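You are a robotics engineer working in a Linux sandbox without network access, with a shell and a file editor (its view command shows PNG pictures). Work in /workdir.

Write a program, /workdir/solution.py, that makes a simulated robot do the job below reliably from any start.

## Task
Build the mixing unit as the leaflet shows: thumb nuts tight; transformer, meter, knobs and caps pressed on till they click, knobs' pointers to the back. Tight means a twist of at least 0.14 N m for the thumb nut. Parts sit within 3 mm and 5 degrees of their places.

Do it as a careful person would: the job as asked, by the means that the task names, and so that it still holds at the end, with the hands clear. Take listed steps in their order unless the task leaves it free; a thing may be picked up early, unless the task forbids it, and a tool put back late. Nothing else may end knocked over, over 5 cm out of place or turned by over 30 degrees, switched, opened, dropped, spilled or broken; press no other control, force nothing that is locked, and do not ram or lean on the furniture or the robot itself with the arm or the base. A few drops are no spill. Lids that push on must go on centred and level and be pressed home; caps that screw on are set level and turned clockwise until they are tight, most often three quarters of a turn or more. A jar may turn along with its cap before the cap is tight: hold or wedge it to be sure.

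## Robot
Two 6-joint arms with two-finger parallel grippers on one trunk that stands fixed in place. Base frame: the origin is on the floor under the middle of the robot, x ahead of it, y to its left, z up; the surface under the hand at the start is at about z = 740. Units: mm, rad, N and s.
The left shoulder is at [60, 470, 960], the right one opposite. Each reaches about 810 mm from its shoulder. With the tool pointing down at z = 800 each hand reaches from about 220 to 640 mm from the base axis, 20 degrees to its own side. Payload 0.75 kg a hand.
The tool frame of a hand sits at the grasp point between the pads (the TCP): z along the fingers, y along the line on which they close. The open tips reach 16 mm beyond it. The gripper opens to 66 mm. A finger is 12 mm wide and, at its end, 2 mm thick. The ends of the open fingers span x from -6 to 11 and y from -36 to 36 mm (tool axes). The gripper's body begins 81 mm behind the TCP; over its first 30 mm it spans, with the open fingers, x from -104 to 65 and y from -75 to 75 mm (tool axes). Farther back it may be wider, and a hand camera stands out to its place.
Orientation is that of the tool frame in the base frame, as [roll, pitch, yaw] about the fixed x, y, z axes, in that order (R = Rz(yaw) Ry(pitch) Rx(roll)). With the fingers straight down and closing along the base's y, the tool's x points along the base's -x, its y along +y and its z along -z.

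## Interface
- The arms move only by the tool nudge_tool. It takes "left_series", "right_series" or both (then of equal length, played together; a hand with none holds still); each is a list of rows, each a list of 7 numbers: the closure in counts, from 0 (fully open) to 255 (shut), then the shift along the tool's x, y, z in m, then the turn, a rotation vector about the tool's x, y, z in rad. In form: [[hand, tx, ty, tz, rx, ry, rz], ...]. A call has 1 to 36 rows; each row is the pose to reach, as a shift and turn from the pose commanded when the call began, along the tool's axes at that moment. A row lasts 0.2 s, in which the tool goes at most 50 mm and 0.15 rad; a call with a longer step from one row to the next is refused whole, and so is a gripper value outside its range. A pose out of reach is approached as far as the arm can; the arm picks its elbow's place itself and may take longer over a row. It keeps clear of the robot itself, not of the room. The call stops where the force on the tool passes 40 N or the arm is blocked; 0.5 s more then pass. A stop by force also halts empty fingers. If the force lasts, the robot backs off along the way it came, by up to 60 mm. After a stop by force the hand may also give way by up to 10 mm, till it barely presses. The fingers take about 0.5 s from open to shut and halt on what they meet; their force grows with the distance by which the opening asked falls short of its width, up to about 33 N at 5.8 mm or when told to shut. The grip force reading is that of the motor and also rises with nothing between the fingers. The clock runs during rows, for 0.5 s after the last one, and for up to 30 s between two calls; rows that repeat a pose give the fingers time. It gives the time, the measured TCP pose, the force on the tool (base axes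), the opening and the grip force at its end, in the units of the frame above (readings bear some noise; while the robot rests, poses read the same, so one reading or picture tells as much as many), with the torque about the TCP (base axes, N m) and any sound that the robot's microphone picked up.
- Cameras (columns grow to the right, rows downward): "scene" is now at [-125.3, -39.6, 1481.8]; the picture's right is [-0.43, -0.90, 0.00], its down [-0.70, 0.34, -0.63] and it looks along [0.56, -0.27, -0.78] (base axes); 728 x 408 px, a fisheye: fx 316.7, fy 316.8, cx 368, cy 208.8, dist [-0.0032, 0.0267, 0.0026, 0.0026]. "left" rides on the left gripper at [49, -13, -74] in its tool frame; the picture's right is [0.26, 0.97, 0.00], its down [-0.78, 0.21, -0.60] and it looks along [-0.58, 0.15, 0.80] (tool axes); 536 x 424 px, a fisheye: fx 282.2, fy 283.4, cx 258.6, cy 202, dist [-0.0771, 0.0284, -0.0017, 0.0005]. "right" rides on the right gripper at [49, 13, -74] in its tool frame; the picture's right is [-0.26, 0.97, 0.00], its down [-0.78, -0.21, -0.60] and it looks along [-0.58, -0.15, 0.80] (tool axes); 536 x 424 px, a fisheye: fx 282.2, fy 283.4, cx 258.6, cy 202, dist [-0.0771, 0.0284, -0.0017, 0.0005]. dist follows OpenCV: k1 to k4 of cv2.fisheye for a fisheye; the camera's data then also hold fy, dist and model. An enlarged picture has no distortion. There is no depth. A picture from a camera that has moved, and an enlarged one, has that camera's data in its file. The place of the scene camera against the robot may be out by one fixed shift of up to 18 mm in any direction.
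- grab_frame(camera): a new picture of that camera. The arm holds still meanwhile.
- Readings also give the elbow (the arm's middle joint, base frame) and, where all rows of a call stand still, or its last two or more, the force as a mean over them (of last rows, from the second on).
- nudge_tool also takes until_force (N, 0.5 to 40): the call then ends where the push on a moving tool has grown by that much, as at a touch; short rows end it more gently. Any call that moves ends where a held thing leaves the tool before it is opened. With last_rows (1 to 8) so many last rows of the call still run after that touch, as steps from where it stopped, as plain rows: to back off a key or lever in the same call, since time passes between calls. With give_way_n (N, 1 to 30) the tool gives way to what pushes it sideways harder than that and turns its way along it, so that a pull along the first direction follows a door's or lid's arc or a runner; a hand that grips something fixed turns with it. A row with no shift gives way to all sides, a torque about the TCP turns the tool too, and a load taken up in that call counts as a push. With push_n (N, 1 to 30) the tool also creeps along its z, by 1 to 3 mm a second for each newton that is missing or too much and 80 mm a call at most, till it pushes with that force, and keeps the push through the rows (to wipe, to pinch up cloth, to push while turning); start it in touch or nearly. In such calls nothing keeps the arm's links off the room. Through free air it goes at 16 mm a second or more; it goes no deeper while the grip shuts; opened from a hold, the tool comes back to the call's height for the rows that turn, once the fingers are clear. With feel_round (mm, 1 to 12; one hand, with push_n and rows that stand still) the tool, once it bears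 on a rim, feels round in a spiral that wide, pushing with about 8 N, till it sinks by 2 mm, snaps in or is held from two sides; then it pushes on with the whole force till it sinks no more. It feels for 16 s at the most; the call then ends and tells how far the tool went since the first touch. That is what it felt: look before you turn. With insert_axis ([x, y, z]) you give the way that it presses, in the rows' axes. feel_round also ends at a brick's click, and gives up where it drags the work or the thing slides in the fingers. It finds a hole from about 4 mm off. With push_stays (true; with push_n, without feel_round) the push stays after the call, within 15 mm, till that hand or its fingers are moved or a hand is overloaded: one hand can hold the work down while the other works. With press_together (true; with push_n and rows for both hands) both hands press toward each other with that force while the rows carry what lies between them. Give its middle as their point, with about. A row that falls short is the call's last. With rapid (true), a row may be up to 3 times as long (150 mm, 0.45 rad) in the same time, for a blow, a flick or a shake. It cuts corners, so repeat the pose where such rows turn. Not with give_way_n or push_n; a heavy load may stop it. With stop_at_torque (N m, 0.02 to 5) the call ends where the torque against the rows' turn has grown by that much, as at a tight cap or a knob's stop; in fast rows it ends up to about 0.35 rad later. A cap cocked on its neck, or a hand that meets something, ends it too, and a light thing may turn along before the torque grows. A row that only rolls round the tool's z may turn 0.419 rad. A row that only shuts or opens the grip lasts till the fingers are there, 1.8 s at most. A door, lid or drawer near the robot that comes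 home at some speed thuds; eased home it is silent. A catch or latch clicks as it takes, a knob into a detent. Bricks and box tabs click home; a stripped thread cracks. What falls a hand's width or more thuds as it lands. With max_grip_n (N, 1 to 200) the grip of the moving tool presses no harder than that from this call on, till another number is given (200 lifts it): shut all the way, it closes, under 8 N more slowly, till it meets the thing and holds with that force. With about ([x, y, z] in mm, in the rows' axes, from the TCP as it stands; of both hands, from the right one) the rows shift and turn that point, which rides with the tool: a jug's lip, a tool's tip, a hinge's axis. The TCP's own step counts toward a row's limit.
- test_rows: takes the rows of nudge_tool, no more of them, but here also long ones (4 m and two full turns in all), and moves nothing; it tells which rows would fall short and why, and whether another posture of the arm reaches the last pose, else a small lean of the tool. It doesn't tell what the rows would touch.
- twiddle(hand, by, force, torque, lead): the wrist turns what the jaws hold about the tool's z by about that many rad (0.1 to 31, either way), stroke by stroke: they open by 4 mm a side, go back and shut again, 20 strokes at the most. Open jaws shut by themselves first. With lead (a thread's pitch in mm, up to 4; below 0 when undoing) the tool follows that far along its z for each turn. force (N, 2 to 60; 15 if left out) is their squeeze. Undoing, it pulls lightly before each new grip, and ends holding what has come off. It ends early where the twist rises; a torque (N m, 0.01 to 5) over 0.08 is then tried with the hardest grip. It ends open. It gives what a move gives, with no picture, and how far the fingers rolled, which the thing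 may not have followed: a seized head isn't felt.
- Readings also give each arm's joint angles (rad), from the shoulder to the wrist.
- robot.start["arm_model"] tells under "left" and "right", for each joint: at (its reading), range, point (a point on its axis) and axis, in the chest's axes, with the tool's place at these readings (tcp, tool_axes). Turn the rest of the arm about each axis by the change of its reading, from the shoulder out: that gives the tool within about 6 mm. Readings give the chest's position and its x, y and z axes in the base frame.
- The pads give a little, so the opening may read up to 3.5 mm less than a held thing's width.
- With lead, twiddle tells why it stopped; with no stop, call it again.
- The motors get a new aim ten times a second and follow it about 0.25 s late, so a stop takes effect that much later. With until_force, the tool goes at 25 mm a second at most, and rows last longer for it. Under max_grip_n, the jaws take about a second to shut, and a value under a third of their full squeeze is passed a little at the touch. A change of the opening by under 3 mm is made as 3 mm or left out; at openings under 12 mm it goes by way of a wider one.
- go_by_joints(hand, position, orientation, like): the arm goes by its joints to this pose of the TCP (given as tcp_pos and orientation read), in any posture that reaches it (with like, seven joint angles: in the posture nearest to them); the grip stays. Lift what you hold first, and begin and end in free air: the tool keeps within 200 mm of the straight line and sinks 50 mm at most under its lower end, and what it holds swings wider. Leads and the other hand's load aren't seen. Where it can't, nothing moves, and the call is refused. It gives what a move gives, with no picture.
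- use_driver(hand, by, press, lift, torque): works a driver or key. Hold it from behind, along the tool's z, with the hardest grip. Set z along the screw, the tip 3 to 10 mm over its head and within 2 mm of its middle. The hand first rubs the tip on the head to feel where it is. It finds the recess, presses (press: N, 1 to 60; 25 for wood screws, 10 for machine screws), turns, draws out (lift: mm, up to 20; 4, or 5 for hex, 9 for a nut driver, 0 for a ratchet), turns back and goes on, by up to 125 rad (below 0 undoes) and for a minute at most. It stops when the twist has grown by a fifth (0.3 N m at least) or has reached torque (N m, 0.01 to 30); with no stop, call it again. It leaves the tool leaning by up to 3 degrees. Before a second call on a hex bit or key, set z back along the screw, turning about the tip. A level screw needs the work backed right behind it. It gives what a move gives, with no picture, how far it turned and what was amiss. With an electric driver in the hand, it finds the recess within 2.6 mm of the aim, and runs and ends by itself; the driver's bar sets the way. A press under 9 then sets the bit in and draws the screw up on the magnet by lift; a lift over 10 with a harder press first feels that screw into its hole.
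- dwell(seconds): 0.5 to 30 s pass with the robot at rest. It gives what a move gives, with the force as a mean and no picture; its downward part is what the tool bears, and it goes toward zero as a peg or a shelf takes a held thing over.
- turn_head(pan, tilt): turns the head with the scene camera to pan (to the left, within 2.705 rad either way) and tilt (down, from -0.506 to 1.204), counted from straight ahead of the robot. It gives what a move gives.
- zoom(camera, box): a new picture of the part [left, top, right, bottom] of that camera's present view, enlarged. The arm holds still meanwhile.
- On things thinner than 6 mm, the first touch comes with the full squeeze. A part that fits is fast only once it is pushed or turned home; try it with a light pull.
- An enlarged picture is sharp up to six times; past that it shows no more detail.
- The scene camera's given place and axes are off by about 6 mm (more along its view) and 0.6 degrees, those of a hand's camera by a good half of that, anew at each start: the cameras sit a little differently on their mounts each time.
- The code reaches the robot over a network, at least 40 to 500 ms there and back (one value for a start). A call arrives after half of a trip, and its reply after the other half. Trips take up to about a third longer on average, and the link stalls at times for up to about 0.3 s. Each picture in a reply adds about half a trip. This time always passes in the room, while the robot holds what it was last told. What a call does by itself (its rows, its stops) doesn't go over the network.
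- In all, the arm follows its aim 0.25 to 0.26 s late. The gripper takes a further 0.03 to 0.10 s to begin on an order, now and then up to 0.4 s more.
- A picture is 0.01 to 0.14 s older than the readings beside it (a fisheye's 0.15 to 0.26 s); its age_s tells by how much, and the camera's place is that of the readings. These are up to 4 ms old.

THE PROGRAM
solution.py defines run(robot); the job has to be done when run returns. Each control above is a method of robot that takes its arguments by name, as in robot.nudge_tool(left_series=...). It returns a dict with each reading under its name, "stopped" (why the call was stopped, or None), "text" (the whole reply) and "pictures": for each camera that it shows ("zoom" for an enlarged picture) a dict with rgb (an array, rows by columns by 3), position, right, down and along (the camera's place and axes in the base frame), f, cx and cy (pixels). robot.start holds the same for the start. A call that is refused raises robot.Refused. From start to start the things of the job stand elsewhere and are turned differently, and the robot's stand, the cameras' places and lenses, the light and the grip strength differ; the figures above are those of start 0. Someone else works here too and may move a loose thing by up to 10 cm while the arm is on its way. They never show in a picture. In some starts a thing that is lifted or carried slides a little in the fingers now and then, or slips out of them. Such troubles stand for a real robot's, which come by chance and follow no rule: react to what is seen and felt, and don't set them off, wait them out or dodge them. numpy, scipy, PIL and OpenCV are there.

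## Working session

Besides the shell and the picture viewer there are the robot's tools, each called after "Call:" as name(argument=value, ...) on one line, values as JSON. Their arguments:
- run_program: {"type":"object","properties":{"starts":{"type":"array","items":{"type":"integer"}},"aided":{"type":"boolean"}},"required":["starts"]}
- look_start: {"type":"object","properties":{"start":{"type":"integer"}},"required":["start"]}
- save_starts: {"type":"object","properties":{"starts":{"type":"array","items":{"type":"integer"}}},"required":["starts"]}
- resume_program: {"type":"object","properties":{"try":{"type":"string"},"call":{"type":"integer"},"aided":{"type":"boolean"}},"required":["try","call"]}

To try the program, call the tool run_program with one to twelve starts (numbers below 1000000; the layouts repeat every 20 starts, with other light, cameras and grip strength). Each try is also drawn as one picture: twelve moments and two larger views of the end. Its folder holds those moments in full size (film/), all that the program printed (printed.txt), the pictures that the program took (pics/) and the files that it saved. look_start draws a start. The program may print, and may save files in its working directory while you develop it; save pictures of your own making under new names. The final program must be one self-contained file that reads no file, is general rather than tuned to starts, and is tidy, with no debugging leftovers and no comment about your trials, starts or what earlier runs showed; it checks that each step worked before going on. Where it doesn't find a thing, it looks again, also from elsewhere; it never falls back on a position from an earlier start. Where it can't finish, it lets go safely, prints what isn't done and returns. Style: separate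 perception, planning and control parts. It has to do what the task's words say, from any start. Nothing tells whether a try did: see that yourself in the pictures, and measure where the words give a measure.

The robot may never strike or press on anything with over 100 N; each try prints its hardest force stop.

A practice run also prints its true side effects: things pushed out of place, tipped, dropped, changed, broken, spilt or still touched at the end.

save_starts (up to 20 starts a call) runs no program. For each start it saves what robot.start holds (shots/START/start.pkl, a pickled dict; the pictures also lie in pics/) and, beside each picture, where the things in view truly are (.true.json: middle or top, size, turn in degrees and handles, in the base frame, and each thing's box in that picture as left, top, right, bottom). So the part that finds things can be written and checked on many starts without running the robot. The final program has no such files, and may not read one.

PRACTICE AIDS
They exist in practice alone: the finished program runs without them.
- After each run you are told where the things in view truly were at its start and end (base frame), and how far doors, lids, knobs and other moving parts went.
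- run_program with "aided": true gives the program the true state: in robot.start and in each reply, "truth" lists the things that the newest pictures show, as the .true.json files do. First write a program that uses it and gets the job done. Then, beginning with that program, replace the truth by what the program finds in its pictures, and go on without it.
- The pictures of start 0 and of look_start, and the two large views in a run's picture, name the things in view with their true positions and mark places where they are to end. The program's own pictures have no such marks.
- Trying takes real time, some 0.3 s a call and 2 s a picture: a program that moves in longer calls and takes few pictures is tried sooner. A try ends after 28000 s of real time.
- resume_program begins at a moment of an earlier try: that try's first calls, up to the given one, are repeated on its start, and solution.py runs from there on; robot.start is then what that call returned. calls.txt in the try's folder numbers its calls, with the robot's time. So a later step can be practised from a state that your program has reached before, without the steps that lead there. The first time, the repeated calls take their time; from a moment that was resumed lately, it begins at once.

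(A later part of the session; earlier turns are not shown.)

```bash
cd /workdir; cat src/l_grips.py src/m_bench.py
```

```text
# =====================================================================================
# Planning: how to hold a thing, where to put it down, and from where to look at it
# =====================================================================================

HOVER, FINGER_GAP = 38.0, 9.0
UPRIGHT_LEANS = np.array([0, 12, -12, 24, -24, 34]) * DEG
TURNING_LEANS = np.outer([1, -1], [0, 12, 24, 34, 42, 49, 56, 64, 75, 90, 110, 130, 150, 180]).ravel()[1:-1] * DEG
NUT_PAD = np.array([1.0, 0.0, TIP])
Plan = namedtuple("Plan", "cost hand grip goal")


class Grip:
    """The pose G of the tool in the frame of the thing that it holds, the pose in which it comes to it, and the width."""

    def __init__(self, point, yaw, lean, width, cost=0.0, depth=0.0, pad=PAD):
        R = tool_axes(yaw, lean, yaw)
        self.G = self.coming = pose(R, point + R[:, 2] * depth - R @ pad)
        self.yaw, self.width, self.cost = yaw, width, cost
        self.opening = None

    def variants(self, up):
        """The grip itself and, where its fingers would close aslant, one that comes more level and rights the thing."""
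        yield self
        line = self.G[:3, 1]
        if 4 * DEG < abs(np.arcsin(line @ up)) < 30 * DEG:
            other = copy.copy(self)
            turn = unit(np.cross(up, line)) * np.clip(np.arcsin(line @ up), -13 * DEG, 13 * DEG)
            other.coming, other.cost = turned(self.G, rot(turn), apply(self.G, PAD)), self.cost + 0.4
            yield other


def board_grips(name):
    """Grips on flat bodies nearly level with the board's middle, across which it can't swing."""
    point, width = ((*MASTER_AT, 5.5), 15.7) if name == "right" else ((-14, CHANNELS["red"], 6.5), 11.7)
    for lean in np.arange(-32, 37, 4) * DEG:
        for yaw in (0, np.pi):
            yield Grip(point + EZ * 4 * abs(lean), yaw, lean, width)


def panel_grips():
    for x in (-32, 32):
        for yaw in (0, np.pi):
            for lean in (0, 10 * DEG):
                yield Grip(np.array([x, -117, 8]), yaw, lean, 8.0, 0.1 * (x > 0))


def part_grips(part, leans, pad=PAD):
    """Grips on the sides of a part, leaning about the line on which the fingers close."""
    kind = part.kind
    spins = heading(part.T[2, :3]) + np.arange(0, 360, 20) * DEG if kind.is_round else np.arange(4) * np.pi / 2
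    deepest = min(4.0, kind.middle[2] - 5)
    for spin in spins:
        crosswise = kind.period > 0 and abs(np.cos(spin)) < 0.45
        width = kind.size[0 if crosswise else 1]
        for lean in leans:
            for less in (0, 2.2, 4.4):
                cost = 0.06 * less ** 2 + 0.25 * crosswise
                yield from Grip(kind.middle, spin, lean, width, cost, deepest - less, pad).variants(part.T[2, :3])


def as_held(grip, T):
    """Where a thing that lay at T in the tool's frame lies once the fingers have squared it and drawn it between them."""
    point = apply(grip.G, PAD)
    T = turned(T, turn_onto(T[:3, :3] @ grip.G[:3, 1], EY), apply(T, point))
    return shifted(T, -EY * apply(T, point)[1])


def way_up(T):
    """The direction nearest to straight up in which the open fingers leave what is between them."""
    return unit(EZ - T[2, 1] * T[:3, 1])


def awkwardness(arm, poses):
    """A cost for each pose of the tool: it grows with the lean, the stretch of the arm and the turn of the wrist."""
    wrists = poses[:, :3, 3] - poses[:, :3, 2] * HAND + EZ * HOVER - arm.shoulder
    stretch = np.linalg.norm(wrists, axis=1)
    lean = np.arccos(np.clip(-poses[:, 2, 2], -1, 1))
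    turn = wrap(np.arctan2(-poses[:, 0, 1], poses[:, 1, 1]) - np.arctan2(wrists[:, 1], wrists[:, 0]))
    cost = 0.2 * lean + (lean / 0.8) ** 2 + 0.03 * turn ** 2 + (np.maximum(stretch - 550, 0) / 60) ** 2
    return np.where((stretch < WRIST_REACH) & (lean < 1.0), cost, np.inf)


def can_reach_in(arm, T, opening, obstacles):
    """Whether the open hand can come down to a pose."""
    poses = [shifted(T, way_up(T) * height) for height in (0, 12, HOVER)]
    return (all(joint_room(arm, P) > 0 for P in poses)
            and all(finger_room(P, opening, obstacles, 3) > 2.2 and arm_room(arm, P, obstacles, 13) > 12 for P in poses))


def clear_above(T, opening, obstacles):
    """The pose over a grip at which the fingers are well clear of everything."""
    poses = [shifted(T, way_up(T) * height) for height in np.arange(HOVER, 90, 8)]
    return next((P for P in poses if finger_room(P, opening, obstacles) > 13), poses[-1])


def carries(arm, start, grips, goals, around_start, around_goal):
    """The grips and goals with which the arm can take a thing from its start and leave it, the best first.

    goals gives, for a grip, the poses at which the thing may be left and their costs.
    """
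    options = []
    for grip in grips:
        taking = grip.cost + awkwardness(arm, (start @ grip.coming)[None])[0]
        if np.isfinite(taking):
            poses, costs = goals(grip)
            costs = costs + taking + awkwardness(arm, poses @ grip.G)
            options += [(costs[i], grip, poses[i]) for i in np.argsort(costs)[:60] if np.isfinite(costs[i])]
    for cost, grip, goal in sorted(options, key=lambda option: option[0]):
        if grip.opening is None:
            grip.opening = next((grip.width + spare for spare in (13, 8)
                                 if can_reach_in(arm, start @ grip.coming, grip.width + spare, around_start)), 0)
        if grip.opening and can_reach_in(arm, goal @ grip.G, grip.width + FINGER_GAP, around_goal):
            yield Plan(cost, arm.name, grip, goal)


def seat_goals(seat, period):
    """A seat in each of the turns that are as good."""
    poses = np.array([seat @ pose(rz(spin)) for spin in np.arange(0, 6.28, period or 20 * DEG)])
    return lambda grip: (poses, np.zeros(len(poses)))


def footprint(fixture, T):
    """Points that cover the underside of the case, the board or the panel."""
    a, b = np.array(fixture.size) / 2
    return apply(T, grid(np.linspace(-a, a, 19), np.linspace(-b, b, 27), [5]))


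def free_spots(arm, mat, things, near):
    """Clear places on the mat in easy reach of an arm, with a cost that grows as they are cramped or far from a point."""
    points = apply(mat, grid(np.arange(-145, 150, 10), np.arange(-410, 420, 10), [0]))
    reach = np.linalg.norm((points - arm.shoulder)[:, :2], axis=1)
    points = points[(reach > 280) & (reach < 572)]
    room = np.min([shape.distance(apply(inv(T), points + EZ * 6)) for shape, T in things], 0)
    costs = np.maximum(55 - room, 0) / 40 + np.linalg.norm(points - near, axis=1) / 250
    spots = []
    for i in np.argsort(costs):
        if len(spots) < 7 and room[i] > 26 and all(norm(points[i] - other) > 35 for other, _ in spots):
            spots.append((points[i], costs[i]))
    return spots


def stands(T):
    return T[2, 2] > 0.9


def resting_goals(kind, spots):
    """A part on free spots: upright, so near to it that it tips up, or else lying."""
    def goals(grip):
        poses, costs = [], []
        for tilt, cost in ((0, 0), (14, 0.2), (-14, 0.2), (90, 4), (-90, 4)):
            R = rz(grip.yaw) @ ry(tilt * DEG) @ rz(-grip.yaw)
            T = pose(R, -R @ kind.middle * (1, 1, 0) - EZ * (kind.skin @ R.T)[:, 2].min())
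            for spot, cramp in spots:
                poses.append(pose(p=spot) @ YAWS @ T)
                costs.append(np.full(len(YAWS), cost + cramp))
        return np.concatenate(poses), np.concatenate(costs)
    return goals


YAWS = np.array([pose(rz(yaw)) for yaw in np.arange(0, 360, 24) * DEG])


def plan_view(arm, mount, point, obstacles, side=None, distance=138.0, slant=32 * DEG, through=(14, 0, 16)):
    """A free pose from which the hand's camera sees a point at about this slant, from a given side or from any."""
    poses = np.array([view_pose(mount, point, distance, tool_axes(yaw, lean * DEG, yaw + aside * DEG), through)
                      for yaw in np.arange(0, 360, 20) * DEG for lean in (0, 12, 24, 36) for aside in (0, 60, -60, 180)])
    to_eye = unit(poses[:, :3, :3] @ mount[:3, 3] + poses[:, :3, 3] - point)
    if side is None:
        off = np.arccos(to_eye[:, 2]) - slant
    else:
        off = np.arccos(np.clip(to_eye @ (unit(side * (1, 1, 0)) * np.sin(slant) + EZ * np.cos(slant)), -1, 1))
    costs = 0.5 * awkwardness(arm, poses) + 6 * off ** 2
    return next((poses[i] for i in np.argsort(costs)
                 if np.isfinite(costs[i]) and is_free(arm, poses[i], 50, obstacles, 15)), None)


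# =====================================================================================
# The bench: the robot's hands and head, and what is known about the things on the table
# =====================================================================================


class Trouble(Exception):
    """A step did not go as planned; it may be tried again."""


class Bench:
    def __init__(self, robot):
        self.robot = robot
        self.head = Camera(robot, "scene")
        self.left, self.right = Hand(self, "left"), Hand(self, "right")
        self.hands = (self.left, self.right)
        self.mat = None
        self.case = Fixture("case", copy.deepcopy(CASE), (179.4, 259.2), CASE_RIM, 0.0)
        self.board = Fixture("board", BOARD, (150, 210), BOARD_THICKNESS, 1.0)
        self.panel = Fixture("panel", PANEL, (180, 260), PANEL_THICKNESS, 2.0)
        self.fixtures = [self.case, self.board, self.panel]
        self.parts = []
        self.doubts = []
        self.lost_at = None

    def things(self, *without):
        """The shapes and poses of all that lies on the table."""
        return [(thing.shape, thing.T) for thing in self.fixtures + self.parts
                if thing not in without and not self.is_held(thing)]

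    def is_held(self, thing):
        return any(thing is hand.held for hand in self.hands)

    def obstacles(self, *without):
        return [(ROOM, self.mat), (STAND, np.eye(4))] + self.things(*without)

    def set_up(self):
        for hand in (self.right, self.left):
            hand.draw_back()
        self.note_parts(self.map_table())
        self.lost_at = apply(self.mat, (-110, -420, 0))
        for hand in self.hands:
            hand.calibrate()

    def head_pictures(self, wide):
        pictures = [self.head.enlarged(wide, apply(self.mat, (-20, y, 0)), 400) for y in (-350, -100, 150, 400)]
        for picture in pictures:
            picture.blockers = arm_blockers(self.left.arm) + arm_blockers(self.right.arm)
        return pictures

    def map_table(self):
        """Finds the mat and the three large things on it, and levels the head's camera by them."""
        for head in (None, (-0.3, 0.9), (-0.6, 0.8), (0.1, 0.8)):
            if head:
                self.robot.turn_head(pan=head[0], tilt=head[1])
            wide = self.head.wide()
            mat = find_mat(wide)
            if mat.score < 0.7:
                continue
            self.mat = mat.T
            tiles = self.head_pictures(wide)
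            resting = [(MAT_SIZE, fit_edges(MAT, mat.T, tiles, [12, 12, 12, 0.012, 0.012, 0.03], (12, 8, 5, 3)).T)]
            change = levelling(resting, wide.camera[:3, 3])
            self.head.correct(change, [wide, *tiles])
            mat = change @ resting[0][1]
            fits = {f: find_fixture(f, wide, tiles, mat, [5, 5, 2, 0.005, 0.005, 0.03]) for f in self.fixtures}
            log('map', [fit and round(fit.score, 2) for fit in fits.values()])
            if any(fit is None or fit.score < 0.55 for fit in fits.values()):
                continue
            change = levelling([(MAT_SIZE, mat)] + [(f.size, fit.T) for f, fit in fits.items()], wide.camera[:3, 3])
            self.head.correct(change, [wide, *tiles])
            self.mat = laid_flat(change @ mat)
            for fixture, fit in fits.items():
                T = laid_flat(change @ fit.T)
                fixture.T = fit_edges(fixture.shape, T, nearest_first(tiles, T[:3, 3]), FLAT, (4, 3)).T
            return tiles
        raise Trouble("the mat, the case, the board or the panel is not to be seen")

    def note_parts(self, pictures):
        """Adds the small parts in these pictures that are not yet known, and the spots that it can't make out."""
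        fixtures = self.things(*self.parts)
        for picture in pictures:
            picture.blockers += [(shape, T, 1.0) for shape, T in fixtures]
        for picture in pictures:
            for point in spots_in(picture, self.mat):
                if (nearest_first(pictures, point)[0] is picture and distance_to(fixtures, point[None] - EZ * 6) > 6
                        and distance_to(self.things(), point[None]) > 4):
                    part = recognise(picture, point, self.mat)
                    if part and part.score > 0.65 and distance_to(self.things(), part.centre[None]) > 4:
                        self.parts.append(part)
                    else:
                        self.doubts.append(point)
        log('parts', [(p.name, p.centre.round().tolist(), round(p.tilt / DEG)) for p in self.parts], 'doubts', len(self.doubts))

    def view_for(self, point, *how):
        """The hand that is best placed to look at a point, and its pose for that."""
        for hand in sorted(self.hands, key=lambda hand: norm(point - hand.arm.shoulder) + 120 * hand.parked):
            T = plan_view(hand.arm, hand.camera.mount, point, self.obstacles(), *how)
            if T is not None:
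                return hand, T
        return None, None

    def view(self, point, expected, side=None):
        """The part near a point as it looks from close by, or None."""
        hand, T = self.view_for(point, side, 138.0, (32 if side is None else 45) * DEG)
        if not hand:
            return None
        hand.travel(T)
        if hand.arm.opening < 45:
            hand.arm.open_to(50)
        picture = hand.close_up(point, 85)
        part = recognise(picture, point, self.mat, expected)
        if part and (part.score < 0.8 or norm(part.centre - point) > 6):
            part = max(part, recognise(picture, part.centre, self.mat, expected) or part, key=lambda p: p.merit)
        log('    view', hand.name, part and (part.name, round(part.score, 2), part.centre.round(1), round(part.tilt / DEG), round(part.end_margin), round(part.spin_margin)))
        snap(picture, [(part.shape, part.T)] if part else [], 'view')
        return part if part and part.score > 0.55 else None

    def inspect(self, point, expected=None):
        """Puts what a close look shows at a place instead of what was known of it."""
        part = self.view(point, expected)
        for side in (1, -1):
            if part and abs(part.T[2, 2]) < 0.6 and part.end_margin < 15:
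                other = self.view(part.centre, part.kind, side * part.T[:3, 2] * np.sign(part.T[0, 2]))
                part = other if other and other.end_margin > part.end_margin else part
        places = [point, part.centre] if part else [point]
        self.parts = [p for p in self.parts if all(norm((p.centre - place)[:2]) > 11 for place in places)]
        self.doubts = [d for d in self.doubts if all(norm((d - place)[:2]) > 14 for place in places)]
        if part:
            part.inspected = True
            self.parts.append(part)
        return part

    def scan(self, point):
        hand, T = self.view_for(point, None, 240.0, 20 * DEG, (36, 0, 16))
        if hand:
            hand.travel(T)
            self.note_parts([hand.close_up(point, 240)])

    def look_from_head(self):
        """Finds the large things anew, and any parts that are not yet known."""
        for hand in self.hands:
            if not isinstance(hand.held, Fixture):
                hand.park()
        wide = self.head.wide()
        tiles = self.head_pictures(wide)
        for fixture in self.fixtures:
            if not self.is_held(fixture):
                fit = refind_fixture(fixture, wide, tiles, self.mat)
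                log('   refound', fixture.name, round(fit.score, 2), difference(fit.T, fixture.T) * SC)
                fixture.T = laid_flat(fit.T) if fit.score > 0.6 else fixture.T
        self.note_parts(tiles)

    def recover(self):
        """After a trouble: the hands back off, the table is looked over, and what they hold is put down."""
        for hand in self.hands:
            hand.back_off()
        self.look_from_head()
        for hand in self.hands:
            if hand.held:
                hand.put_aside()

    def looks(self):
        """Ever more thorough looks for parts, with a pause after each."""
        places = apply(self.mat, grid([-115, 55], np.arange(-420, 440, 170), [0]))
        places = sorted(places, key=lambda place: norm(place - self.lost_at))
        for place in [self.lost_at, *places[:3], None, *places[3:]]:
            yield self.look_from_head() if place is None else self.scan(place)
            while self.doubts:
                yield self.inspect(self.doubts.pop(0))
        for part in list(self.parts):
            yield self.inspect(part.centre)

    def lacks(self, seats):
        return any(sum(map(seat.takes, self.parts)) < sum(other.name == seat.name for other in seats) for seat in seats)

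    def search(self, seats):
        """Looks about till there is a part for each of the seats."""
        if self.lacks(seats):
            any(not self.lacks(seats) for _ in self.looks())

    def find(self, seat):
        """A part for a seat, freshly seen from close by."""
        for _ in range(4):
            self.search([seat])
            part = min(filter(seat.takes, self.parts), key=lambda p: norm(p.centre - self.right.arm.shoulder), default=None)
            if part is None:
                break
            self.lost_at = part.centre
            part = part if part.inspected else self.inspect(part.centre, part.kind)
            if part and seat.takes(part):
                return part
        raise Trouble(f"no {seat.name} is to be seen")
```

```bash
cd /workdir; cat src/n_hand.py src/p_job.py; cat dev/tail.py dev/e13.py dev/lib.py dev/build.py
```

```text
# =====================================================================================
# Control: what a hand does with its arm and its camera
# =====================================================================================

SEARCH = [(0, 0), (0, 0), (0.9, 0), (-0.9, 0), (0, 0.9), (0, -0.9), (0, 0), (1.1, 1.1), (-1.1, -1.1), (1.1, -1.1),
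          (-1.1, 1.1)]
DIP_GAP, CARRY_HEIGHT = 3.5, 72.0


class Hand:
    def __init__(self, bench, name):
        self.bench, self.name = bench, name
        self.arm = Arm(bench.robot, name)
        self.camera = HandCamera(bench.robot, self.arm)
        self.parked = False
        self.held = self.hold = self.grip = None

    # ----- free air -----

    def park_pose(self):
        return drawn_in(self.arm, (-60 if self.name == "left" else -100) * DEG, 185, 1000)

    def draw_back(self):
        """Clears the head's view before anything is known: first straight back from the walls, then in."""
        self.arm.send([shifted(self.arm.aim, (-120, 15 * self.arm.linkage.sense, 0))])
        self.arm.swing(self.arm.linkage.inverse(self.park_pose()))
        self.parked = True

    def park(self):
        if not self.parked:
            self._go(self.park_pose())
            self.parked = True

    def travel(self, goal):
        """Goes through free air to a pose, with the other arm out of the way."""
        for other in self.bench.hands:
            if other is not self:
                other.park()
        self.parked = False
        self._go(goal)

    def _go(self, goal):
        """Swings by the joints where there is room for that, and glides where it is tight."""
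        arm, obstacles = self.arm, self.bench.obstacles()
        here = arm.tool
        start, end = roomier(arm, here, obstacles), roomier(arm, goal, obstacles)
        if start is not here:
            self.glide(start)
        stops = route(arm, end, obstacles, [apply(self.hold, self.held.shape.rows[::8, :3])] if self.held else [])
        if stops is None:
            raise Trouble("there is no free way for the arm")
        for T in stops:
            if not arm.swing(arm.calibration.joints_for(T)):
                raise Trouble("the arm was stopped on its way")
        if end is not goal:
            self.glide(goal)

    def glide(self, T):
        if not self.arm.glide(T):
            raise Trouble("the hand was stopped on its way")

    def rise(self):
        self.glide(clear_above(self.arm.tool, self.arm.opening, self.bench.obstacles()))

    def calibrate(self):
        """Learns where the camera sits, and where the hand truly is, from looks at the large things."""
        arm, camera = self.arm, self.camera
        views = calibration_views(arm, camera.mount, self.bench.fixtures, self.bench.obstacles(), 10)
        self.travel(views[0][1])
        fingers = []
        for opening in (46, 30, 14):
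            arm.open_to(opening)
            fingers.append(camera.finger_view())
        log('mount', camera.find_mount(fingers), difference(camera.mount, camera.given_mount) * SC)
        arm.open_to(0)
        sightings = []
        for fixture, T in views:
            self.travel(T)
            wide = camera.wide()
            sure = len(sightings) >= 3
            fit = locate(fixture.shape, fixture.T, [wide], [8, 8, 8, 0.05, 0.05, 0.05],
                         20 if sure else 45, (0,) if sure else (-0.05, 0, 0.05), wide.camera[:3, 3])
            if fit.score > 0.5:
                sightings.append((arm.joints, fixture.T @ inv(fit.T) @ wide.camera))
                misfits = arm.calibration.learn(sightings, camera.mount)
        log('misfits', misfits, 'hand', arm.calibration.errors[18:] * SC)

    # ----- looks -----

    def sight(self, fixture, wide=None):
        """The pose of the case, the board or the panel as the hand sees it from where it is."""
        wide = wide or self.camera.wide()
        for reach, rolls in ((12, (0,)), (50, (0, 0.06, -0.06))):
            fit = locate(fixture.shape, fixture.T, [wide], [6, 6, 2, 0.012, 0.012, 0.04], reach, rolls)
            log('    sight', fixture.name, round(fit.score, 2), fit.count, difference(fit.T, fixture.T) * SC)
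            snap(wide, [(fixture.shape, fit.T)], 'sight')
            if fit.score > 0.63 and fit.count > 60:
                fixture.T = laid_flat(fit.T)
                return fit.T
        raise Trouble(f"the {fixture.name} is not where it was")

    def close_up(self, point, width):
        return self.camera.enlarged(self.camera.wide(), point, width)

    def follow_up(self, thing):
        """Where a thing lies just now, as seen from over it."""
        if isinstance(thing, Fixture):
            return self.sight(thing)
        picture = self.close_up(thing.centre, 70)
        fit = track(thing.kind, thing.T, picture, [4, 4, 0.8, 0.02, 0.02, 0.2], 7)
        log('    track', round(fit.score, 2), difference(fit.T, thing.T) * SC)
        snap(picture, [(thing.shape, fit.T)], 'track')
        if fit.score < 0.55:
            raise Trouble(f"the {thing.name} is not where it was")
        thing.T = nearest_turn(thing.kind, fit.T, thing.T)
        return thing.T

    def check_hold(self, also=None):
        """Measures how the held thing lies in the hand; gives a wide picture and a close one that also shows a point."""
        if self.arm.opening < self.grip.width - 4.5:
            raise Trouble(f"the {self.held.name} has slipped out of the fingers")
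        wide, tool = self.camera.wide(), self.arm.tool
        if isinstance(self.held, Fixture):
            close = wide
            picture = wide.in_frame(tool)
            fit = locate(self.held.shape, self.hold, [picture], [3, 1, 3, 0.05, 0.05, 0.05], 16, pivot=PAD)
        else:
            middle = apply(tool @ self.hold, self.held.kind.middle)
            close = self.camera.enlarged(wide, *((middle, 62) if also is None else (0.6 * middle + 0.4 * also, 85)))
            picture = close.in_frame(tool)
            fit = track(self.held.kind, self.hold, picture, [2, 0.5, 0.8, 0.02, 0.04, 0.1], 4)
            fit.T = nearest_turn(self.held.kind, fit.T, self.hold)
        log('    hold', round(fit.score, 2), difference(fit.T @ inv(self.hold) @ pose(p=PAD), pose(p=PAD)) * SC, self.arm.opening)
        snap(picture, [(self.held.shape, fit.T)], 'hold')
        if fit.score < 0.45:
            raise Trouble(f"the {self.held.name} is not in the hand as it should be")
        self.hold = fit.T
        for picture in (wide, close):
            picture.blockers = picture.blockers + [(self.held.shape, tool @ self.hold, 1.5)]
        return wide, close

    # ----- taking and leaving -----

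    def take(self, thing, grip):
        """Comes down on a thing, shuts the fingers on it and lifts it."""
        arm = self.arm
        thing.inspected = False
        T = thing.T @ grip.coming
        self.travel(clear_above(T, grip.opening, self.bench.obstacles()))
        arm.open_to(grip.opening)
        planned = thing.T
        seen = self.follow_up(thing)
        T = shifted(turned(T, rz(rotvec(seen @ inv(planned))[2]), apply(T, PAD)), apply(seen @ grip.coming, PAD) - apply(T, PAD))
        if gap(seen, planned)[1] > 0.3 or arm_room(arm, T, self.bench.obstacles()) < 7:
            raise Trouble(f"the {thing.name} does not lie as it seemed to")
        self.glide(shifted(T, way_up(T) * 14))
        self.glide(shifted(T, way_up(T) * 1.0))
        arm.settle(T, within=1.3, tries=2)
        log('    at grip', difference(arm.tool @ pose(p=PAD), T @ pose(p=PAD)) * SC)
        if norm(apply(arm.tool, PAD) - apply(T, PAD)) > 4.5 or not -4 < arm.shut() - grip.width < 2.5:
            log('    shut', arm.opening, grip.width)
            arm.open_to(grip.opening)
            self.rise()
            raise Trouble(f"the fingers did not close on the {thing.name} as they should")
        self.held, self.grip = thing, grip
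        self.hold = as_held(grip, inv(arm.tool) @ seen)
        if isinstance(thing, Fixture):
            arm.load = (self.hold[:3, 3], -thing.weight * EZ)
        self.glide(shifted(T, EZ * HOVER))
        self.check_hold()

    def let_go(self):
        """Opens the fingers and rises from what they held."""
        arm = self.arm
        self.held.T = arm.tool @ self.hold
        self.held, arm.load = None, NO_LOAD
        arm.open_to(arm.opening + FINGER_GAP)
        self.rise()

    def put_down(self, goal):
        T = goal @ inv(self.hold)
        (self.glide if isinstance(self.held, Fixture) else self.travel)(shifted(T, EZ * HOVER))
        self.glide(shifted(T, EZ * 5))
        self.arm.dip(self.arm.tool[2, 3] - T[2, 3] + 1.5)
        log('    put', difference(self.arm.tool @ self.hold, goal) * SC)
        self.let_go()

    def back_off(self):
        """Rises clear of the work; with the board or the panel it returns to over where that lay."""
        arm = self.arm
        if self.held and arm.opening < self.grip.width - 4.5:
            if self.held in self.bench.parts:
                self.bench.parts.remove(self.held)
            self.held, arm.load = None, NO_LOAD
        if isinstance(self.held, Fixture):
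            self.carry_to(self.held.T)
        elif not self.parked and arm.tool[2, 3] < MAT_TOP + 125:
            self.glide(shifted(arm.tool, EZ * (MAT_TOP + 125 - arm.tool[2, 3])))

    def carry_to(self, goal):
        """Carries the board or the panel over all that stands on the mat to over a pose."""
        for T in (self.arm.tool @ self.hold, goal):
            self.glide(shifted(T, EZ * (MAT_TOP + CARRY_HEIGHT - T[2, 3])) @ inv(self.hold))

    def put_aside(self):
        bench, thing = self.bench, self.held
        if isinstance(thing, Fixture):
            places = (shifted(thing.T, d) for d in sorted(grid(*[np.arange(-60, 61, 15)] * 2, [0]), key=norm))
            goal = next((T for T in places if distance_to(bench.things(), footprint(thing, T)) > 6), thing.T)
            self.carry_to(goal)
        else:
            spots = free_spots(bench.right.arm, bench.mat, bench.things(), thing.centre)
            poses, costs = resting_goals(thing.kind, spots)(self.grip)
            costs = costs + awkwardness(self.arm, poses @ inv(self.hold))
            goal = next((poses[i] for i in np.argsort(costs) if can_reach_in(
                self.arm, poses[i] @ inv(self.hold), self.grip.width + FINGER_GAP, bench.obstacles())), thing.T)
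        self.put_down(goal)

    # ----- fitting -----

    def height_over(self, seat):
        return (self.arm.tool @ self.hold)[2, 3] - seat[2, 3]

    def enter(self, aim, entry, depth, lever):
        """Lowers the held thing onto its seat till it has gone in; gives the seat's pose.

        aim looks and tells where the seat is. The thing first meets it entry mm higher up, and is in when it has
        sunk by depth from there.
        """
        arm = self.arm
        for attempt, offset in enumerate(SEARCH):
            if offset == (0, 0):
                seat = aim()
            T = shifted(seat @ inv(self.hold), (*offset, entry))
            ready = arm.before_dip(T, DIP_GAP)
            if gap(ready, arm.tool)[0] > 4:
                self.glide(ready)
            arm.settle(ready, self.hold[:3, 3], lever, within=0.35)
            arm.dip(self.height_over(seat) - entry + depth + 2)
            height = self.height_over(seat)
            log('   dip', attempt, offset, 'sunk', round(entry - height, 2), difference(arm.tool @ self.hold, seat) * SC, arm.reading('contact_force'))
            if height < entry - depth:
                return seat
            arm.dip(height - entry - DIP_GAP)
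        raise Trouble(f"the {self.held.name} does not go in")

    def enter_fixture(self, place, entry, aside):
        """Lowers the board or the panel into its place in the case, which shows best when it is so far aside."""
        case = self.bench.case

        def aim():
            self.glide(shifted(case.T @ place @ inv(self.hold), aside + EZ * entry))
            return self.sight(case, self.check_hold()[0]) @ place

        seat = self.enter(aim, entry, 3.0, 110.0)
        self.arm.sink(self.height_over(seat) + 1, 3)
        log('sunk', difference(self.arm.tool @ self.hold, seat) * SC)

    def enter_part(self, seat, place):
        """Sets the held part on its seat, in the turn that the place has."""
        case = self.bench.case
        shape = seat.shape_on(case.shape)

        def beside():
            T = case.T @ place @ inv(self.hold)
            return shifted(T, EZ * (seat.entry + 12) - unit(T[:3, 0] * (1, 1, 0)) * (seat.kind.size.max() / 2 + 12))

        def aim():
            self.glide(beside())
            point = apply(case.T @ place, EZ * seat.entry)
            wide, close = self.check_hold(point)
            T = self.sight(case, wide)
            fit = fit_edges(shape, T, [close], [0.7, 0.7, 0.15, 1e-4, 1e-4, 1e-4], (9, 6, 4, 3), point)
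            log('    seat', round(fit.score, 2), fit.count, difference(fit.T, T)[:3], fit.sigma[:3])
            snap(close, [(shape, fit.T), (self.held.shape, self.arm.tool @ self.hold)], 'seat')
            return (fit.T if fit.score > 0.5 else T) @ place

        self.travel(shifted(beside(), EZ * 25))
        return self.enter(aim, seat.entry, seat.depth, 12.0)

    def press(self, seat, clicks):
        """Presses the held part down, harder each time, till it clicks."""
        for force in (6, 12, 18, 25, 33):
            self.arm.sink(self.height_over(seat) + 0.5, force)
            log('   press', force, difference(self.arm.tool @ self.hold, seat) * SC, self.arm.reading('contact_force'), self.arm.clicks - clicks)
            if self.arm.clicks > clicks:
                return True
        return False

    def shove(self, case, distance):
        """Slides the case along its length, with the open fingers inside its front wall or against it."""
        lean, touch = (25 * DEG, (-94.0, 0, 22)) if distance > 0 else (0.0, (-79.4, 0, 28))
        way = case.T[:3, 0] * np.sign(distance)
        T = case.T @ Grip(np.array(touch), 0.0, lean, 0.0).G
        self.travel(shifted(T, EZ * 70 - way * 12))
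        self.arm.open_to(FULL_OPENING)
        T = self.sight(case) @ Grip(np.array(touch), 0.0, lean, 0.0).G
        self.glide(shifted(T, -way * 12))
        self.arm.glide(shifted(T, way * abs(distance)), 7.0, free=False)
        log('shoved', difference(self.arm.tool, shifted(T, way * abs(distance))) * SC, self.arm.reading('contact_force'))
        case.T = shifted(case.T, way * (way @ (self.arm.tool - T)[:3, 3]))
        self.glide(shifted(self.arm.tool, -way * 10))
        self.glide(shifted(self.arm.tool, EZ * 70))
        self.sight(case)
# =====================================================================================
# The job, step by step
# =====================================================================================

BOARD_PLACE, PANEL_PLACE = pose(p=(0, 0, BOARD_LEVEL)), pose(p=(0, 0, PANEL_LEVEL))
UPRIGHT_REACH = 578.0
TRIES = 5


class Job:
    def __init__(self, bench):
        self.bench, self.case, self.hand = bench, bench.case, bench.right
        self.home = self.case.T
        self.troubled = False

    def attempt(self, step, *args):
        """Tries a step a few times; gives whether it got done."""
        for _ in range(TRIES):
            try:
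                if self.troubled:
                    self.bench.recover()
                    self.troubled = False
                step(*args)
                return True
            except (Trouble, self.bench.robot.Refused) as trouble:
                print(f"Trouble: {trouble}.")
                log('TROUBLE', trouble)
                self.troubled = True
        return False

    def draw_case_near(self):
        """Pulls the case so far forward that the upright right hand reaches all of its studs."""
        for _ in range(3):
            studs = np.c_[STUDS, np.zeros(4)]
            needed = next((d for d in range(0, 125, 3) if np.linalg.norm(
                (apply(self.case.T, studs - EX * d) - self.hand.arm.shoulder)[:, :2], axis=1).max() < UPRIGHT_REACH), 125)
            log('case needs', needed)
            if needed < 7:
                return
            self.hand.shove(self.case, -needed)

    def plan_move(self, hand, fixture, grips, start, goal):
        around = self.bench.obstacles(fixture)
        return next(carries(hand.arm, start, grips, seat_goals(goal, 2 * np.pi),
                            around + [(fixture.shape, start)], around + [(fixture.shape, goal)]), None)

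    def plan_board(self, start):
        return self.plan_move(self.hand, self.bench.board, board_grips("right"), start, self.case.T @ BOARD_PLACE)

    def bring_board_near(self):
        """Has the left hand set the board down where the right hand reaches it best."""
        bench, board = self.bench, self.bench.board
        options = []
        for shift in grid([0, -15, -30, -45], [-30, -45, -60, -85], [0]):
            T = shifted(board.T, bench.mat[:3, :3] @ shift)
            if distance_to(bench.things(board), footprint(board, T)) > 8:
                first, second = self.plan_move(bench.left, board, board_grips("left"), board.T, T), self.plan_board(T)
                if first and second:
                    options.append((0.5 * first.cost + second.cost, first))
        if not options:
            raise Trouble("the board is out of reach")
        plan = min(options, key=lambda option: option[0])[1]
        log('near', plan.goal[:2, 3] - board.T[:2, 3], angle_between(plan.grip.G[:3, 2], -EZ) / DEG)
        bench.left.take(board, plan.grip)
        bench.left.put_down(plan.goal)

    def lower_into_case(self, fixture, plan, place, entry, aside):
        hand = self.hand
        log('grip', plan.cost, angle_between(plan.grip.G[:3, 2], -EZ) / DEG)
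        hand.take(fixture, plan.grip)
        hand.carry_to(shifted(plan.goal, aside))
        hand.sight(self.case, hand.check_hold()[0])
        hand.enter_fixture(place, entry, aside)
        hand.let_go()
        wide = hand.camera.wide()
        log(fixture.name, 'in case', difference(inv(hand.sight(self.case, wide)) @ hand.sight(fixture, wide), place) * SC)
        self.bench.fixtures.remove(fixture)
        self.case.shape.add(fixture.shape, place[:3, 3])

    def seat_board(self):
        board = self.bench.board
        if not self.plan_board(board.T):
            self.bring_board_near()
        plan = self.plan_board(board.T)
        if not plan:
            raise Trouble("the board is out of reach")
        self.lower_into_case(board, plan, BOARD_PLACE, PEG_TOP - BOARD_LEVEL, EZ * 18)

    def seat_panel(self):
        panel = self.bench.panel
        plan = self.plan_move(self.hand, panel, panel_grips(), panel.T, self.case.T @ PANEL_PLACE)
        if not plan:
            raise Trouble("the panel is out of reach")
        self.lower_into_case(panel, plan, PANEL_PLACE, BOARD_LEVEL + TANG_TOP - PANEL_LEVEL, np.array([35, 40, 10]))

    def plan_fit(self, part, seat, leans):
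        if part.tilt > 50 * DEG:
            return None
        goals = seat_goals(self.case.T @ seat.place, part.kind.period)
        grips = part_grips(part, leans[:1], NUT_PAD) if part.kind is NUT else part_grips(part, leans)
        return next(carries(self.hand.arm, part.T, grips, goals, self.bench.obstacles(), self.bench.obstacles(part)), None)

    def relays(self, part, T):
        """The ways for either hand to take a part that lies at T and leave it on a free spot, the best first."""
        bench, moved = self.bench, Part(part.kind, part.colour, T)
        spots = free_spots(self.hand.arm, bench.mat, bench.things(part), moved.centre)
        around = bench.obstacles(part)
        return heapq.merge(*(carries(hand.arm, T, part_grips(moved, TURNING_LEANS), resting_goals(part.kind, spots),
                                     around + [(part.shape, T)], around) for hand in bench.hands),
                           key=lambda plan: plan.cost)

    def plan_relay(self, part):
        """A move that leaves a part upright, or else one after which it can be set upright."""
        tried = []
        for plan in islice(self.relays(part, part.T), 300):
            if stands(plan.goal):
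                return plan
            if len(tried) < 12 and all(gap(plan.goal, other.goal)[1] > 0.6 for other in tried[-4:]):
                tried.append(plan)
                if any(stands(after.goal) for after in islice(self.relays(part, plan.goal), 1)):
                    return plan
        if not tried:
            raise Trouble(f"the {part.name} is out of reach")
        return tried[np.random.randint(len(tried))]

    def make_ready(self, seat):
        """Has a part laid anew till the right hand can take it for its seat; gives the part and the plan for that."""
        for moves in range(6):
            part = self.bench.find(seat)
            plan = self.plan_fit(part, seat, UPRIGHT_LEANS[:None if moves else 3])
            if plan:
                return part, plan
            plan = self.plan_relay(part)
            log('relay', part.name, plan.hand, round(plan.cost, 2), [round(angle_between((T @ plan.grip.G)[:3, 2], -EZ) / DEG) for T in (part.T, plan.goal)], plan.goal[:3, 3], plan.goal[2, 2])
            hand = getattr(self.bench, plan.hand)
            hand.take(part, plan.grip)
            hand.put_down(plan.goal)
        raise Trouble(f"the {seat.name} does not come to stand within reach")

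    def press_on(self, seat):
        hand = self.hand
        part, plan = self.make_ready(seat)
        log('fit', part.name, round(plan.cost, 2), round(angle_between(plan.grip.G[:3, 2], -EZ) / DEG))
        hand.take(part, plan.grip)
        clicks = hand.arm.clicks
        T = hand.enter_part(seat, inv(self.case.T) @ plan.goal)
        hand.press(T, clicks)
        hand.let_go()
        self.check_seated(part, seat)

    def check_seated(self, part, seat):
        hand = self.hand
        wide = hand.camera.wide()
        close = hand.camera.enlarged(wide, part.centre, 60)
        close.blockers.append((self.case.shape, self.case.T, -0.3))
        unit_pose = hand.sight(self.case, wide)
        fit = track(part.kind, part.T, close, [2, 2, 1.5, 0.03, 0.03, 0.1], 3)
        snap(close, [(part.shape, fit.T)], 'seated')
        T = nearest_turn(part.kind, inv(unit_pose) @ fit.T, seat.place)
        log('SEATED', part.name, round(fit.score, 2), difference(T, seat.place) * SC, [(t['name'], t['centre'], t['foot_top_z'], t['yaw'], t['tilt']) for t in RB.lasttruth if norm(np.array(t['centre']) - part.centre) < 15])
        self.bench.parts.remove(part)
        self.case.shape.add(part.shape, seat.place[:3, 3])
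# ---- dev harness ----
import pickle, time, sys, os, io, traceback
np.set_printoptions(precision=2, suppress=True, linewidth=170)
_out = open('out.txt', 'w')
T0 = time.time()
def log(*a):
    import builtins
    builtins.print(f'[{RB.n if RB else 0} {time.time()-T0:.0f}s]', *a, file=_out, flush=True)
RB = None
class Rob:
    def __init__(s, r):
        s.r = r; s.start = r.start; s.Refused = r.Refused; s.n = 0; s.truth = {}; s.note(r.start); s.shots = []
    def note(s, reply):
        s.lasttruth = reply.get('truth') or getattr(s, 'lasttruth', [])
    def __getattr__(s, k):
        f = getattr(s.r, k)
        def call(**kw):
            s.n += 1
            r = f(**kw); s.note(r)
            ex = [l for l in r['text'].split('\n') if not l.startswith(('left', 'right', 'chest', 'head', 't:', 'stops so', 'every row'))]
            if ex and k not in ('grab_frame', 'zoom'): log('   >>', k, ' | '.join(ex)[:400])
            return r
        return call
def wrapped(robot):
    global RB
    RB = Rob(robot); return RB
def truth(name): return [t for t in RB.lasttruth if t['name'] == name]
def dump(name, obj): pickle.dump(obj, open(name, 'wb'))
def plain(p): return dict(rgb=p.rgb, f=p.f[0], fy=p.f[1], cx=p.centre[0], cy=p.centre[1], dist=p.dist, model='fisheye' if p.dist is not None else None, camera=p.camera.copy())
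def overlay(p, items, name):
    im = np.ascontiguousarray(p.rgb[..., ::-1]).copy()
    for k, (shape, T) in enumerate(items):
        for u in Outline(shape, T, p, 3000).pixels: cv2.circle(im, (int(u[0]*16), int(u[1]*16)), 9, [(255,0,255),(0,255,255),(255,255,0)][k%3], -1, cv2.LINE_AA, 4)
    cv2.imwrite(name, im)
def _known():
    g = globals(); d = {k: v for k, v in g.items() if isinstance(v, type) and v.__module__ == Shape.__module__ or (k.isupper() and type(v).__name__ in ('Shape', 'Kind'))}
    d['ROBOT'] = RB; return d
def checkpoint(name, obj):
    ids = {id(v): k for k, v in _known().items()}
    class P(pickle.Pickler):
        def persistent_id(s, o): return ids.get(id(o))
    with open(name + '.ck', 'wb') as f: P(f).dump((RB.n, obj))
    log('CHECKPOINT', name, 'call', RB.n)
def restore(path):
    d = _known()
    class U(pickle.Unpickler):
        def persistent_load(s, k): return d[k]
    RB.n, obj = U(open(path, 'rb')).load(); return obj
SC = np.array([1, 1, 1, 1e3, 1e3, 1e3])
def snap(p, items, tag):
    os.makedirs('ov', exist_ok=True); overlay(p, items, f'ov/{RB.n:04d}_{tag}.jpg')
def resumed(robot, name):
    import glob
    return restore(sorted(glob.glob(f'/workdir/runs/*_start{os.getcwd().split("start")[-1]}/{name}.ck'))[-1])
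TRIES = 2
def run(robot):
    robot = wrapped(robot); j = resumed(robot, 'board'); j.troubled = False; b = j.bench
    try:
        b.right.back_off()
        for seat in BOARD_SEATS:
            assert j.attempt(j.press_on, seat); checkpoint(seat.kind.name, j)
    except Exception:
        log(traceback.format_exc())
import pickle,sys,os,time,json
import glob
for _f in sorted(glob.glob('/workdir/src/*.py')):
    exec(compile(open(_f).read(),_f,'exec'))
np.set_printoptions(precision=2,suppress=True,linewidth=170)
from mont import mont
def camof(p):
    R=np.c_[p['right'],p['down'],p['along']];u,_,v=np.linalg.svd(R);return pose(u@v,p['position'])
def overlay(p,items,scale=1,box=None):
    im=cv2.resize(np.ascontiguousarray(p.rgb[...,::-1]),None,fx=scale,fy=scale,interpolation=cv2.INTER_CUBIC)
    for k,(shape,T) in enumerate(items):
        o=Outline(shape,T,p,3000)
        for u in (o.pixels+.5)*scale-.5: cv2.circle(im,(int(u[0]*16),int(u[1]*16)),10,[(255,0,255),(0,255,255),(255,255,0)][k%3],-1,cv2.LINE_AA,4)
    return im
def paramfit(build,par,free,obs,iters=6,reach=(6,4,3,3,3,3)):
    """obs: list of [T,[pictures]] ; joint fit of the shape's numbers and the poses"""
    par=dict(par)
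    for it in range(iters):
        S=build(par);Ss=[build({**par,k:par[k]+1e-3}) for k in free];n=len(free)
        H=np.eye(n+6*len(obs))*1e-3;b=np.zeros(len(H));sc=[]
        for i,(T,pics) in enumerate(obs):
            for p in pics:
                o=Outline(S,T,p,3000)
                if not len(o.index): continue
                o.find_edges(reach[it]);e,w=o.misfit(T,max(1.6,reach[it]*.7));eye=apply(inv(T),p.camera[:3,3]);sc.append(w.mean())
                Jp=np.stack([((p.project(apply(T,s.edge_points(eye)[o.index]))-o.pixels)*o.normals).sum(1)*1e3 if len(s.rows)==len(S.rows) else 0*e for s in Ss],1)
                J=np.c_[Jp,o.jacobian(T,T[:3,3])];ix=np.r_[:n,n+6*i:n+6*i+6]
                H[np.ix_(ix,ix)]+=J.T@(J*w[:,None]);b[ix]+=J.T@(w*e)
        H[:n,:n]+=np.eye(n)*.5
        d=np.linalg.solve(H,b)
        for k,v in zip(free,d): par[k]+=v
        for i,ob in enumerate(obs):
            s=d[n+6*i:n+6*i+6];ob[0]=shifted(turned(ob[0],rot(s[3:]),ob[0][:3,3]),s[:3])
    sg=np.sqrt(np.diag(np.linalg.inv(H)))[:n]*.5
    print(' '.join(f'{k}={par[k]:.2f}({s:.2f})' for k,s in zip(free,sg)));print('scores',np.array(sc))
    return par
def unplain(d): return Picture(d,d['camera'])

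SC = np.array([1, 1, 1, 1e3, 1e3, 1e3])
def log(*a): print(*a)
def snap(*a): pass
class NoRobot:
    class Refused(Exception): pass
def load(path):
    d={k:v for k,v in globals().items() if isinstance(v,type) or k.isupper()}; d['ROBOT']=NoRobot()
    class U(pickle.Unpickler):
        def persistent_load(s,k): return d[k]
    return U(open('/workdir/runs/'+path,'rb')).load()[1]
def lean(T): return round(angle_between(T[:3,2],-EZ)/DEG)
"""build.py [dev tail files...] : concatenates src/*.py (+ tails) into solution.py"""
import glob,sys
parts=[open(f).read().rstrip('\n') for f in sorted(glob.glob('/workdir/src/*.py'))+sys.argv[1:]]
open('/workdir/solution.py','w').write('\n\n\n'.join(parts)+'\n')
```

```bash
cd /workdir; ls runs | tail -5; ls runs/021_start106 runs/021_start106/ov | head -120; cut -c1-230 runs/021_start106/out.txt | grep -v settle | head -150
```

```text
017_start106
018_start106
019_start106
020_start106
021_start106
runs/021_start106:
calls.txt
film
film.png
meter.ck
out.txt
ov
pics
printed.txt
solution.py
transformer.ck

runs/021_start106/ov:
0189_view.jpg
0194_view.jpg
0201_track.jpg
0208_hold.jpg
0219_view.jpg
0223_view.jpg
0228_track.jpg
0235_hold.jpg
0249_view.jpg
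0259_view.jpg
0263_view.jpg
0268_view.jpg
0272_view.jpg
0276_view.jpg
0280_view.jpg
0285_view.jpg
0290_view.jpg
0297_view.jpg
0302_view.jpg
0308_view.jpg
0314_view.jpg
0319_view.jpg
0322_view.jpg
0326_view.jpg
0329_view.jpg
0337_view.jpg
0341_view.jpg
0345_view.jpg
0354_view.jpg
0358_view.jpg
0363_track.jpg
0370_hold.jpg
0376_hold.jpg
0376_seat.jpg
0376_sight.jpg
0386_hold.jpg
0386_seat.jpg
0386_sight.jpg
0403_seated.jpg
0403_sight.jpg
0409_view.jpg
0414_track.jpg
0422_hold.jpg
0428_hold.jpg
0428_seat.jpg
0428_sight.jpg
0437_hold.jpg
0437_seat.jpg
0437_sight.jpg
0450_seated.jpg
0450_sight.jpg
[189 7s]     view left ('meter', 0.9, array([452.9,  99.7, 756.9]), 107, 0, 0)
[194 13s]     view left ('meter', 0.95, array([450.7,  99.5, 755.3]), 107, 37, 0)
[194 13s] relay meter left 5.47 [10, 20] [316.13  27.93 759.7 ] 6.123233995736766e-17
[201 18s]     track 0.83 [2.67 0.44 1.25 8.2  1.63 2.37]
[203 20s]     at grip [ 0.53  0.49  0.98  0.81 -0.88  0.07]
[208 24s]     hold 0.67 [  1.3   -0.45  -1.07  41.33  36.01 -33.98] 32.4
[212 28s]     put [-1.96  1.28  1.76  2.55  0.49  0.77]
[219 33s]     view left ('meter', 0.86, array([318.5,  45.6, 759.5]), 92, 2, 0)
[223 37s]     view left ('meter', 0.86, array([319.5,  45.8, 759.3]), 89, 69, 80)
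[223 37s] relay meter left 2.1 [40, 35] [325.08  45.67 750.54] 0.9702957262759965
[228 40s]     track 0.81 [ 0.14  0.43 -0.65 -1.56 -5.36  0.66]
[230 41s]     at grip [ 0.01  0.16  1.29  4.28 -0.88 -1.76]
[235 46s]     hold 0.77 [  0.11   0.26   0.94  -9.64  -5.66 -11.53] 30.8
[240 52s]     put [-1.78  1.56 -2.28  5.7   9.08 -2.5 ]
[249 59s]     view left ('meter', 0.54, array([308.6,  50.9, 761.1]), 92, 24, 1)
[253 68s] parts [('red fader cap', [383.0, -656.0, 756.0], 0), ('blue gain knob', [345.0, -602.0, 756.0], 0), ('green gain knob', [307.0, -674.0, 757.0], 0), ('blue fader cap', [299.0, -541.0, 756.0], 2), ('yellow gain knob', [394
[259 76s]     view right ('red gain knob', 0.66, array([ 276.6, -788. ,  748.8]), 88, 4, 0)
[263 80s]     view right ('red gain knob', 0.86, array([ 276.5, -789. ,  748.4]), 86, 52, 19)
[268 86s]     view right ('master knob', 0.05, array([553.6, -72. , 762. ]), 89, 1, 0)
[272 89s]     view right ('master knob', 0.13, array([597. ,  19.3, 762.3]), 94, 9, 0)
[276 93s]     view right ('thumb nut', 0.59, array([322.9,  35.5, 758.9]), 90, 16, 99)
[280 97s]     view right ('master knob', 0.65, array([299.2,  70.1, 761.3]), 109, 38, 0)
[285 102s]     view right ('transformer', 0.38, array([645.2, -11.5, 752.6]), 100, 11, 99)
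[290 106s]     view right ('transformer', 0.24, array([607.6,  55.6, 761.9]), 13, 20, 99)
[297 113s]     view left ('thumb nut', 0.55, array([636.4,  40.5, 759.2]), 68, 53, 90)
[302 118s]     view left ('transformer', 0.2, array([616.9, -35.5, 761.6]), 11, 16, 99)
[308 123s]     view left ('transformer', 0.11, array([523.6,  82.4, 760.1]), 83, 11, 99)
[314 128s]     view left ('master knob', 0.13, array([529.6,  69.7, 762.8]), 84, 17, 0)
[319 132s]     view left ('master knob', 0.04, array([530.1,  14.5, 762.6]), 84, 4, 0)
[322 135s]     view left ('master knob', 0.03, array([523.2,  29. , 762.8]), 84, 6, 0)
[326 139s]     view left ('transformer', 0.49, array([347.3, 115.7, 752.2]), 106, 10, 99)
[329 144s]     view left ('transformer', 0.59, array([278.1,  62.3, 753.4]), 65, 25, 99)
[332 150s] parts [('red fader cap', [383.0, -656.0, 756.0], 0), ('blue gain knob', [345.0, -602.0, 756.0], 0), ('green gain knob', [307.0, -674.0, 757.0], 0), ('blue fader cap', [299.0, -541.0, 756.0], 2), ('yellow gain knob', [39
[337 155s]     view left ('thumb nut', 0.48, array([368.5,  -1.8, 758.7]), 90, 14, 99)
[341 158s]     view left ('yellow fader cap', 0.65, array([394.3, -26.3, 756. ]), 85, 21, 99)
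[345 163s]     view left ('thumb nut', 0.79, array([299.4,  35.3, 760. ]), 72, 19, 99)
[350 170s] parts [('red fader cap', [383.0, -656.0, 756.0], 0), ('blue gain knob', [345.0, -602.0, 756.0], 0), ('green gain knob', [307.0, -674.0, 757.0], 0), ('blue fader cap', [299.0, -541.0, 756.0], 2), ('yellow gain knob', [39
[354 175s]     view right ('thumb nut', 0.55, array([377. , -22.9, 759.1]), 90, 14, 99)
[358 178s]     view right ('meter', 0.77, array([380.1,  -9.9, 764.3]), 0, 56, 78)
[358 178s] fit meter 0.37 0
[363 181s]     track 0.73 [-0.69 -0.44 -0.06 -9.47  1.6   5.3 ]
[365 183s]     at grip [-0.17 -0.98 -2.7  -3.32  0.27 -0.26]
[370 186s]     hold 0.62 [ 1.03  0.06  1.38 13.32  2.98  7.65] 22.8
[376 193s]     hold 0.58 [-0.02 -0.23  0.03  9.69 -1.64  1.54] 22.8
[376 193s]     sight case 0.79 974 [ 0.25  0.88 -0.33 -3.4  -4.31  0.03]
[376 193s]     seat 0.84 226 [-0.38  0.09 -0.08] [0.03 0.02 0.12]
[381 199s]    dip 0 (0, 0) sunk 1.42 [-0.85 -0.13  6.08 -3.96  1.6   5.62] [-2.3, -0.3, 0.0]
[386 204s]     hold 0.59 [ 0.01 -0.12  0.04  0.77  1.36 -1.67] 22.8
[386 204s]     sight case 0.78 964 [-0.97 -0.02 -0.23 -4.71 -1.29 -0.73]
[386 204s]     seat 0.9 220 [0.05 0.11 0.26] [0.03 0.02 0.12]
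[393 211s]    dip 1 (0, 0) sunk 2.87 [-0.56 -0.26  4.63 -3.08 11.98 -2.  ] [-2.6, -1.1, -0.7]
[394 215s]    press 6 [-0.87 -0.56 -0.72 -3.42 15.97 -3.12] [0.5, -0.2, -0.5] 0
[395 219s]    press 12 [-1.2  -0.16  1.29 -3.5  17.17 -3.09] [-2.3, -0.3, -1.7] 0
[396 223s]    press 18 [-1.27 -0.66 -1.02 -3.43 15.96 -3.14] [0.1, -1.1, 0.8] 0
[397 227s]    press 25 [-1.32 -0.62  0.16 -2.24 14.03 -3.11] [-0.2, 0.3, -2.2] 0
[398 230s]    >> nudge_tool heard: snap
[398 230s]    press 33 [-0.92 -0.82 -2.64 -2.3  14.02 -4.15] [0.0, -0.3, -0.5] 0
[403 234s]     sight case 0.75 996 [-0.3  -0.31 -0.06 -4.9  -4.83 -0.85]
[403 234s] SEATED meter 0.71 [-1.31  0.11 -0.31 -8.94 54.06 -4.95] [('level meter', [497.0, -460.0, 779.0], [762.0, 796.0], -88.0, 0)]
[403 234s] CHECKPOINT meter call 403
[409 239s]     view right ('transformer', 0.88, array([302.7, -12.6, 759.9]), 0, 54, 99)
[409 239s] fit transformer 0.29 0
[414 242s]     track 0.81 [ 0.21  0.39  0.04 10.67 -3.57 11.41]
[417 244s]     at grip [ -0.57  -0.97  -1.69 -10.31  -1.98   7.7 ]
[422 248s]     hold 0.87 [ 1.29  0.   -0.06 -1.82  5.68 -0.04] 20.5
[428 254s]     hold 0.88 [ 0.14  0.   -0.34  2.04 -3.05  0.03] 20.5
[428 254s]     sight case 0.77 939 [ 0.56  0.42 -0.22 -2.89  5.52  0.88]
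[428 254s]     seat 0.91 230 [-0.04  0.14  0.12] [0.03 0.03 0.11]
[433 261s]    dip 0 (0, 0) sunk -1.24 [  1.16   0.37   8.04  -2.98 -15.5   -5.33] [-2.4, -0.4, 2.3]
[437 265s]     hold 0.8 [ 0.02  0.01  0.07 -1.36 -0.36 -0.02] 20.5
[437 265s]     sight case 0.76 859 [-0.42 -0.01 -0.05 -2.47  2.79 -0.34]
[437 265s]     seat 0.91 184 [0.06 0.18 0.08] [0.03 0.03 0.11]
[441 271s]    dip 1 (0, 0) sunk 3.92 [-0.9  -0.3   2.88 -9.6   3.34 -1.92] [2.0, -0.4, -1.3]
[442 274s]    press 6 [-0.21 -0.4   1.83 -9.39 -0.65 -5.  ] [-3.4, -1.1, 2.2] 0
[443 278s]    >> nudge_tool heard: snap
[443 278s]    press 12 [-0.39 -0.63  0.73 -7.3  -1.46 -7.02] [-1.0, -1.0, 0.1] 0
[444 281s]    press 18 [-0.24 -0.63  0.7  -7.14 -3.46 -7.06] [-2.0, 0.0, -0.1] 0
[445 284s]    press 25 [ -0.17  -0.66   0.47  -4.96  -6.27 -10.09] [-2.8, -0.5, -1.6] 0
[446 287s]    press 33 [  0.43  -0.2   -0.72  -2.99  -6.09 -12.07] [0.2, 0.8, 1.4] 0
[450 290s]     sight case 0.75 947 [ 1.09 -0.34 -0.41 -0.61  1.92  1.28]
[450 290s] SEATED transformer 0.85 [  0.28   0.63   0.94  15.3  -11.46   0.  ] [('copper transformer', [524.0, -359.0, 774.0], [762.0, 786.0], 36.0, 0)]
[450 290s] CHECKPOINT transformer call 450
```

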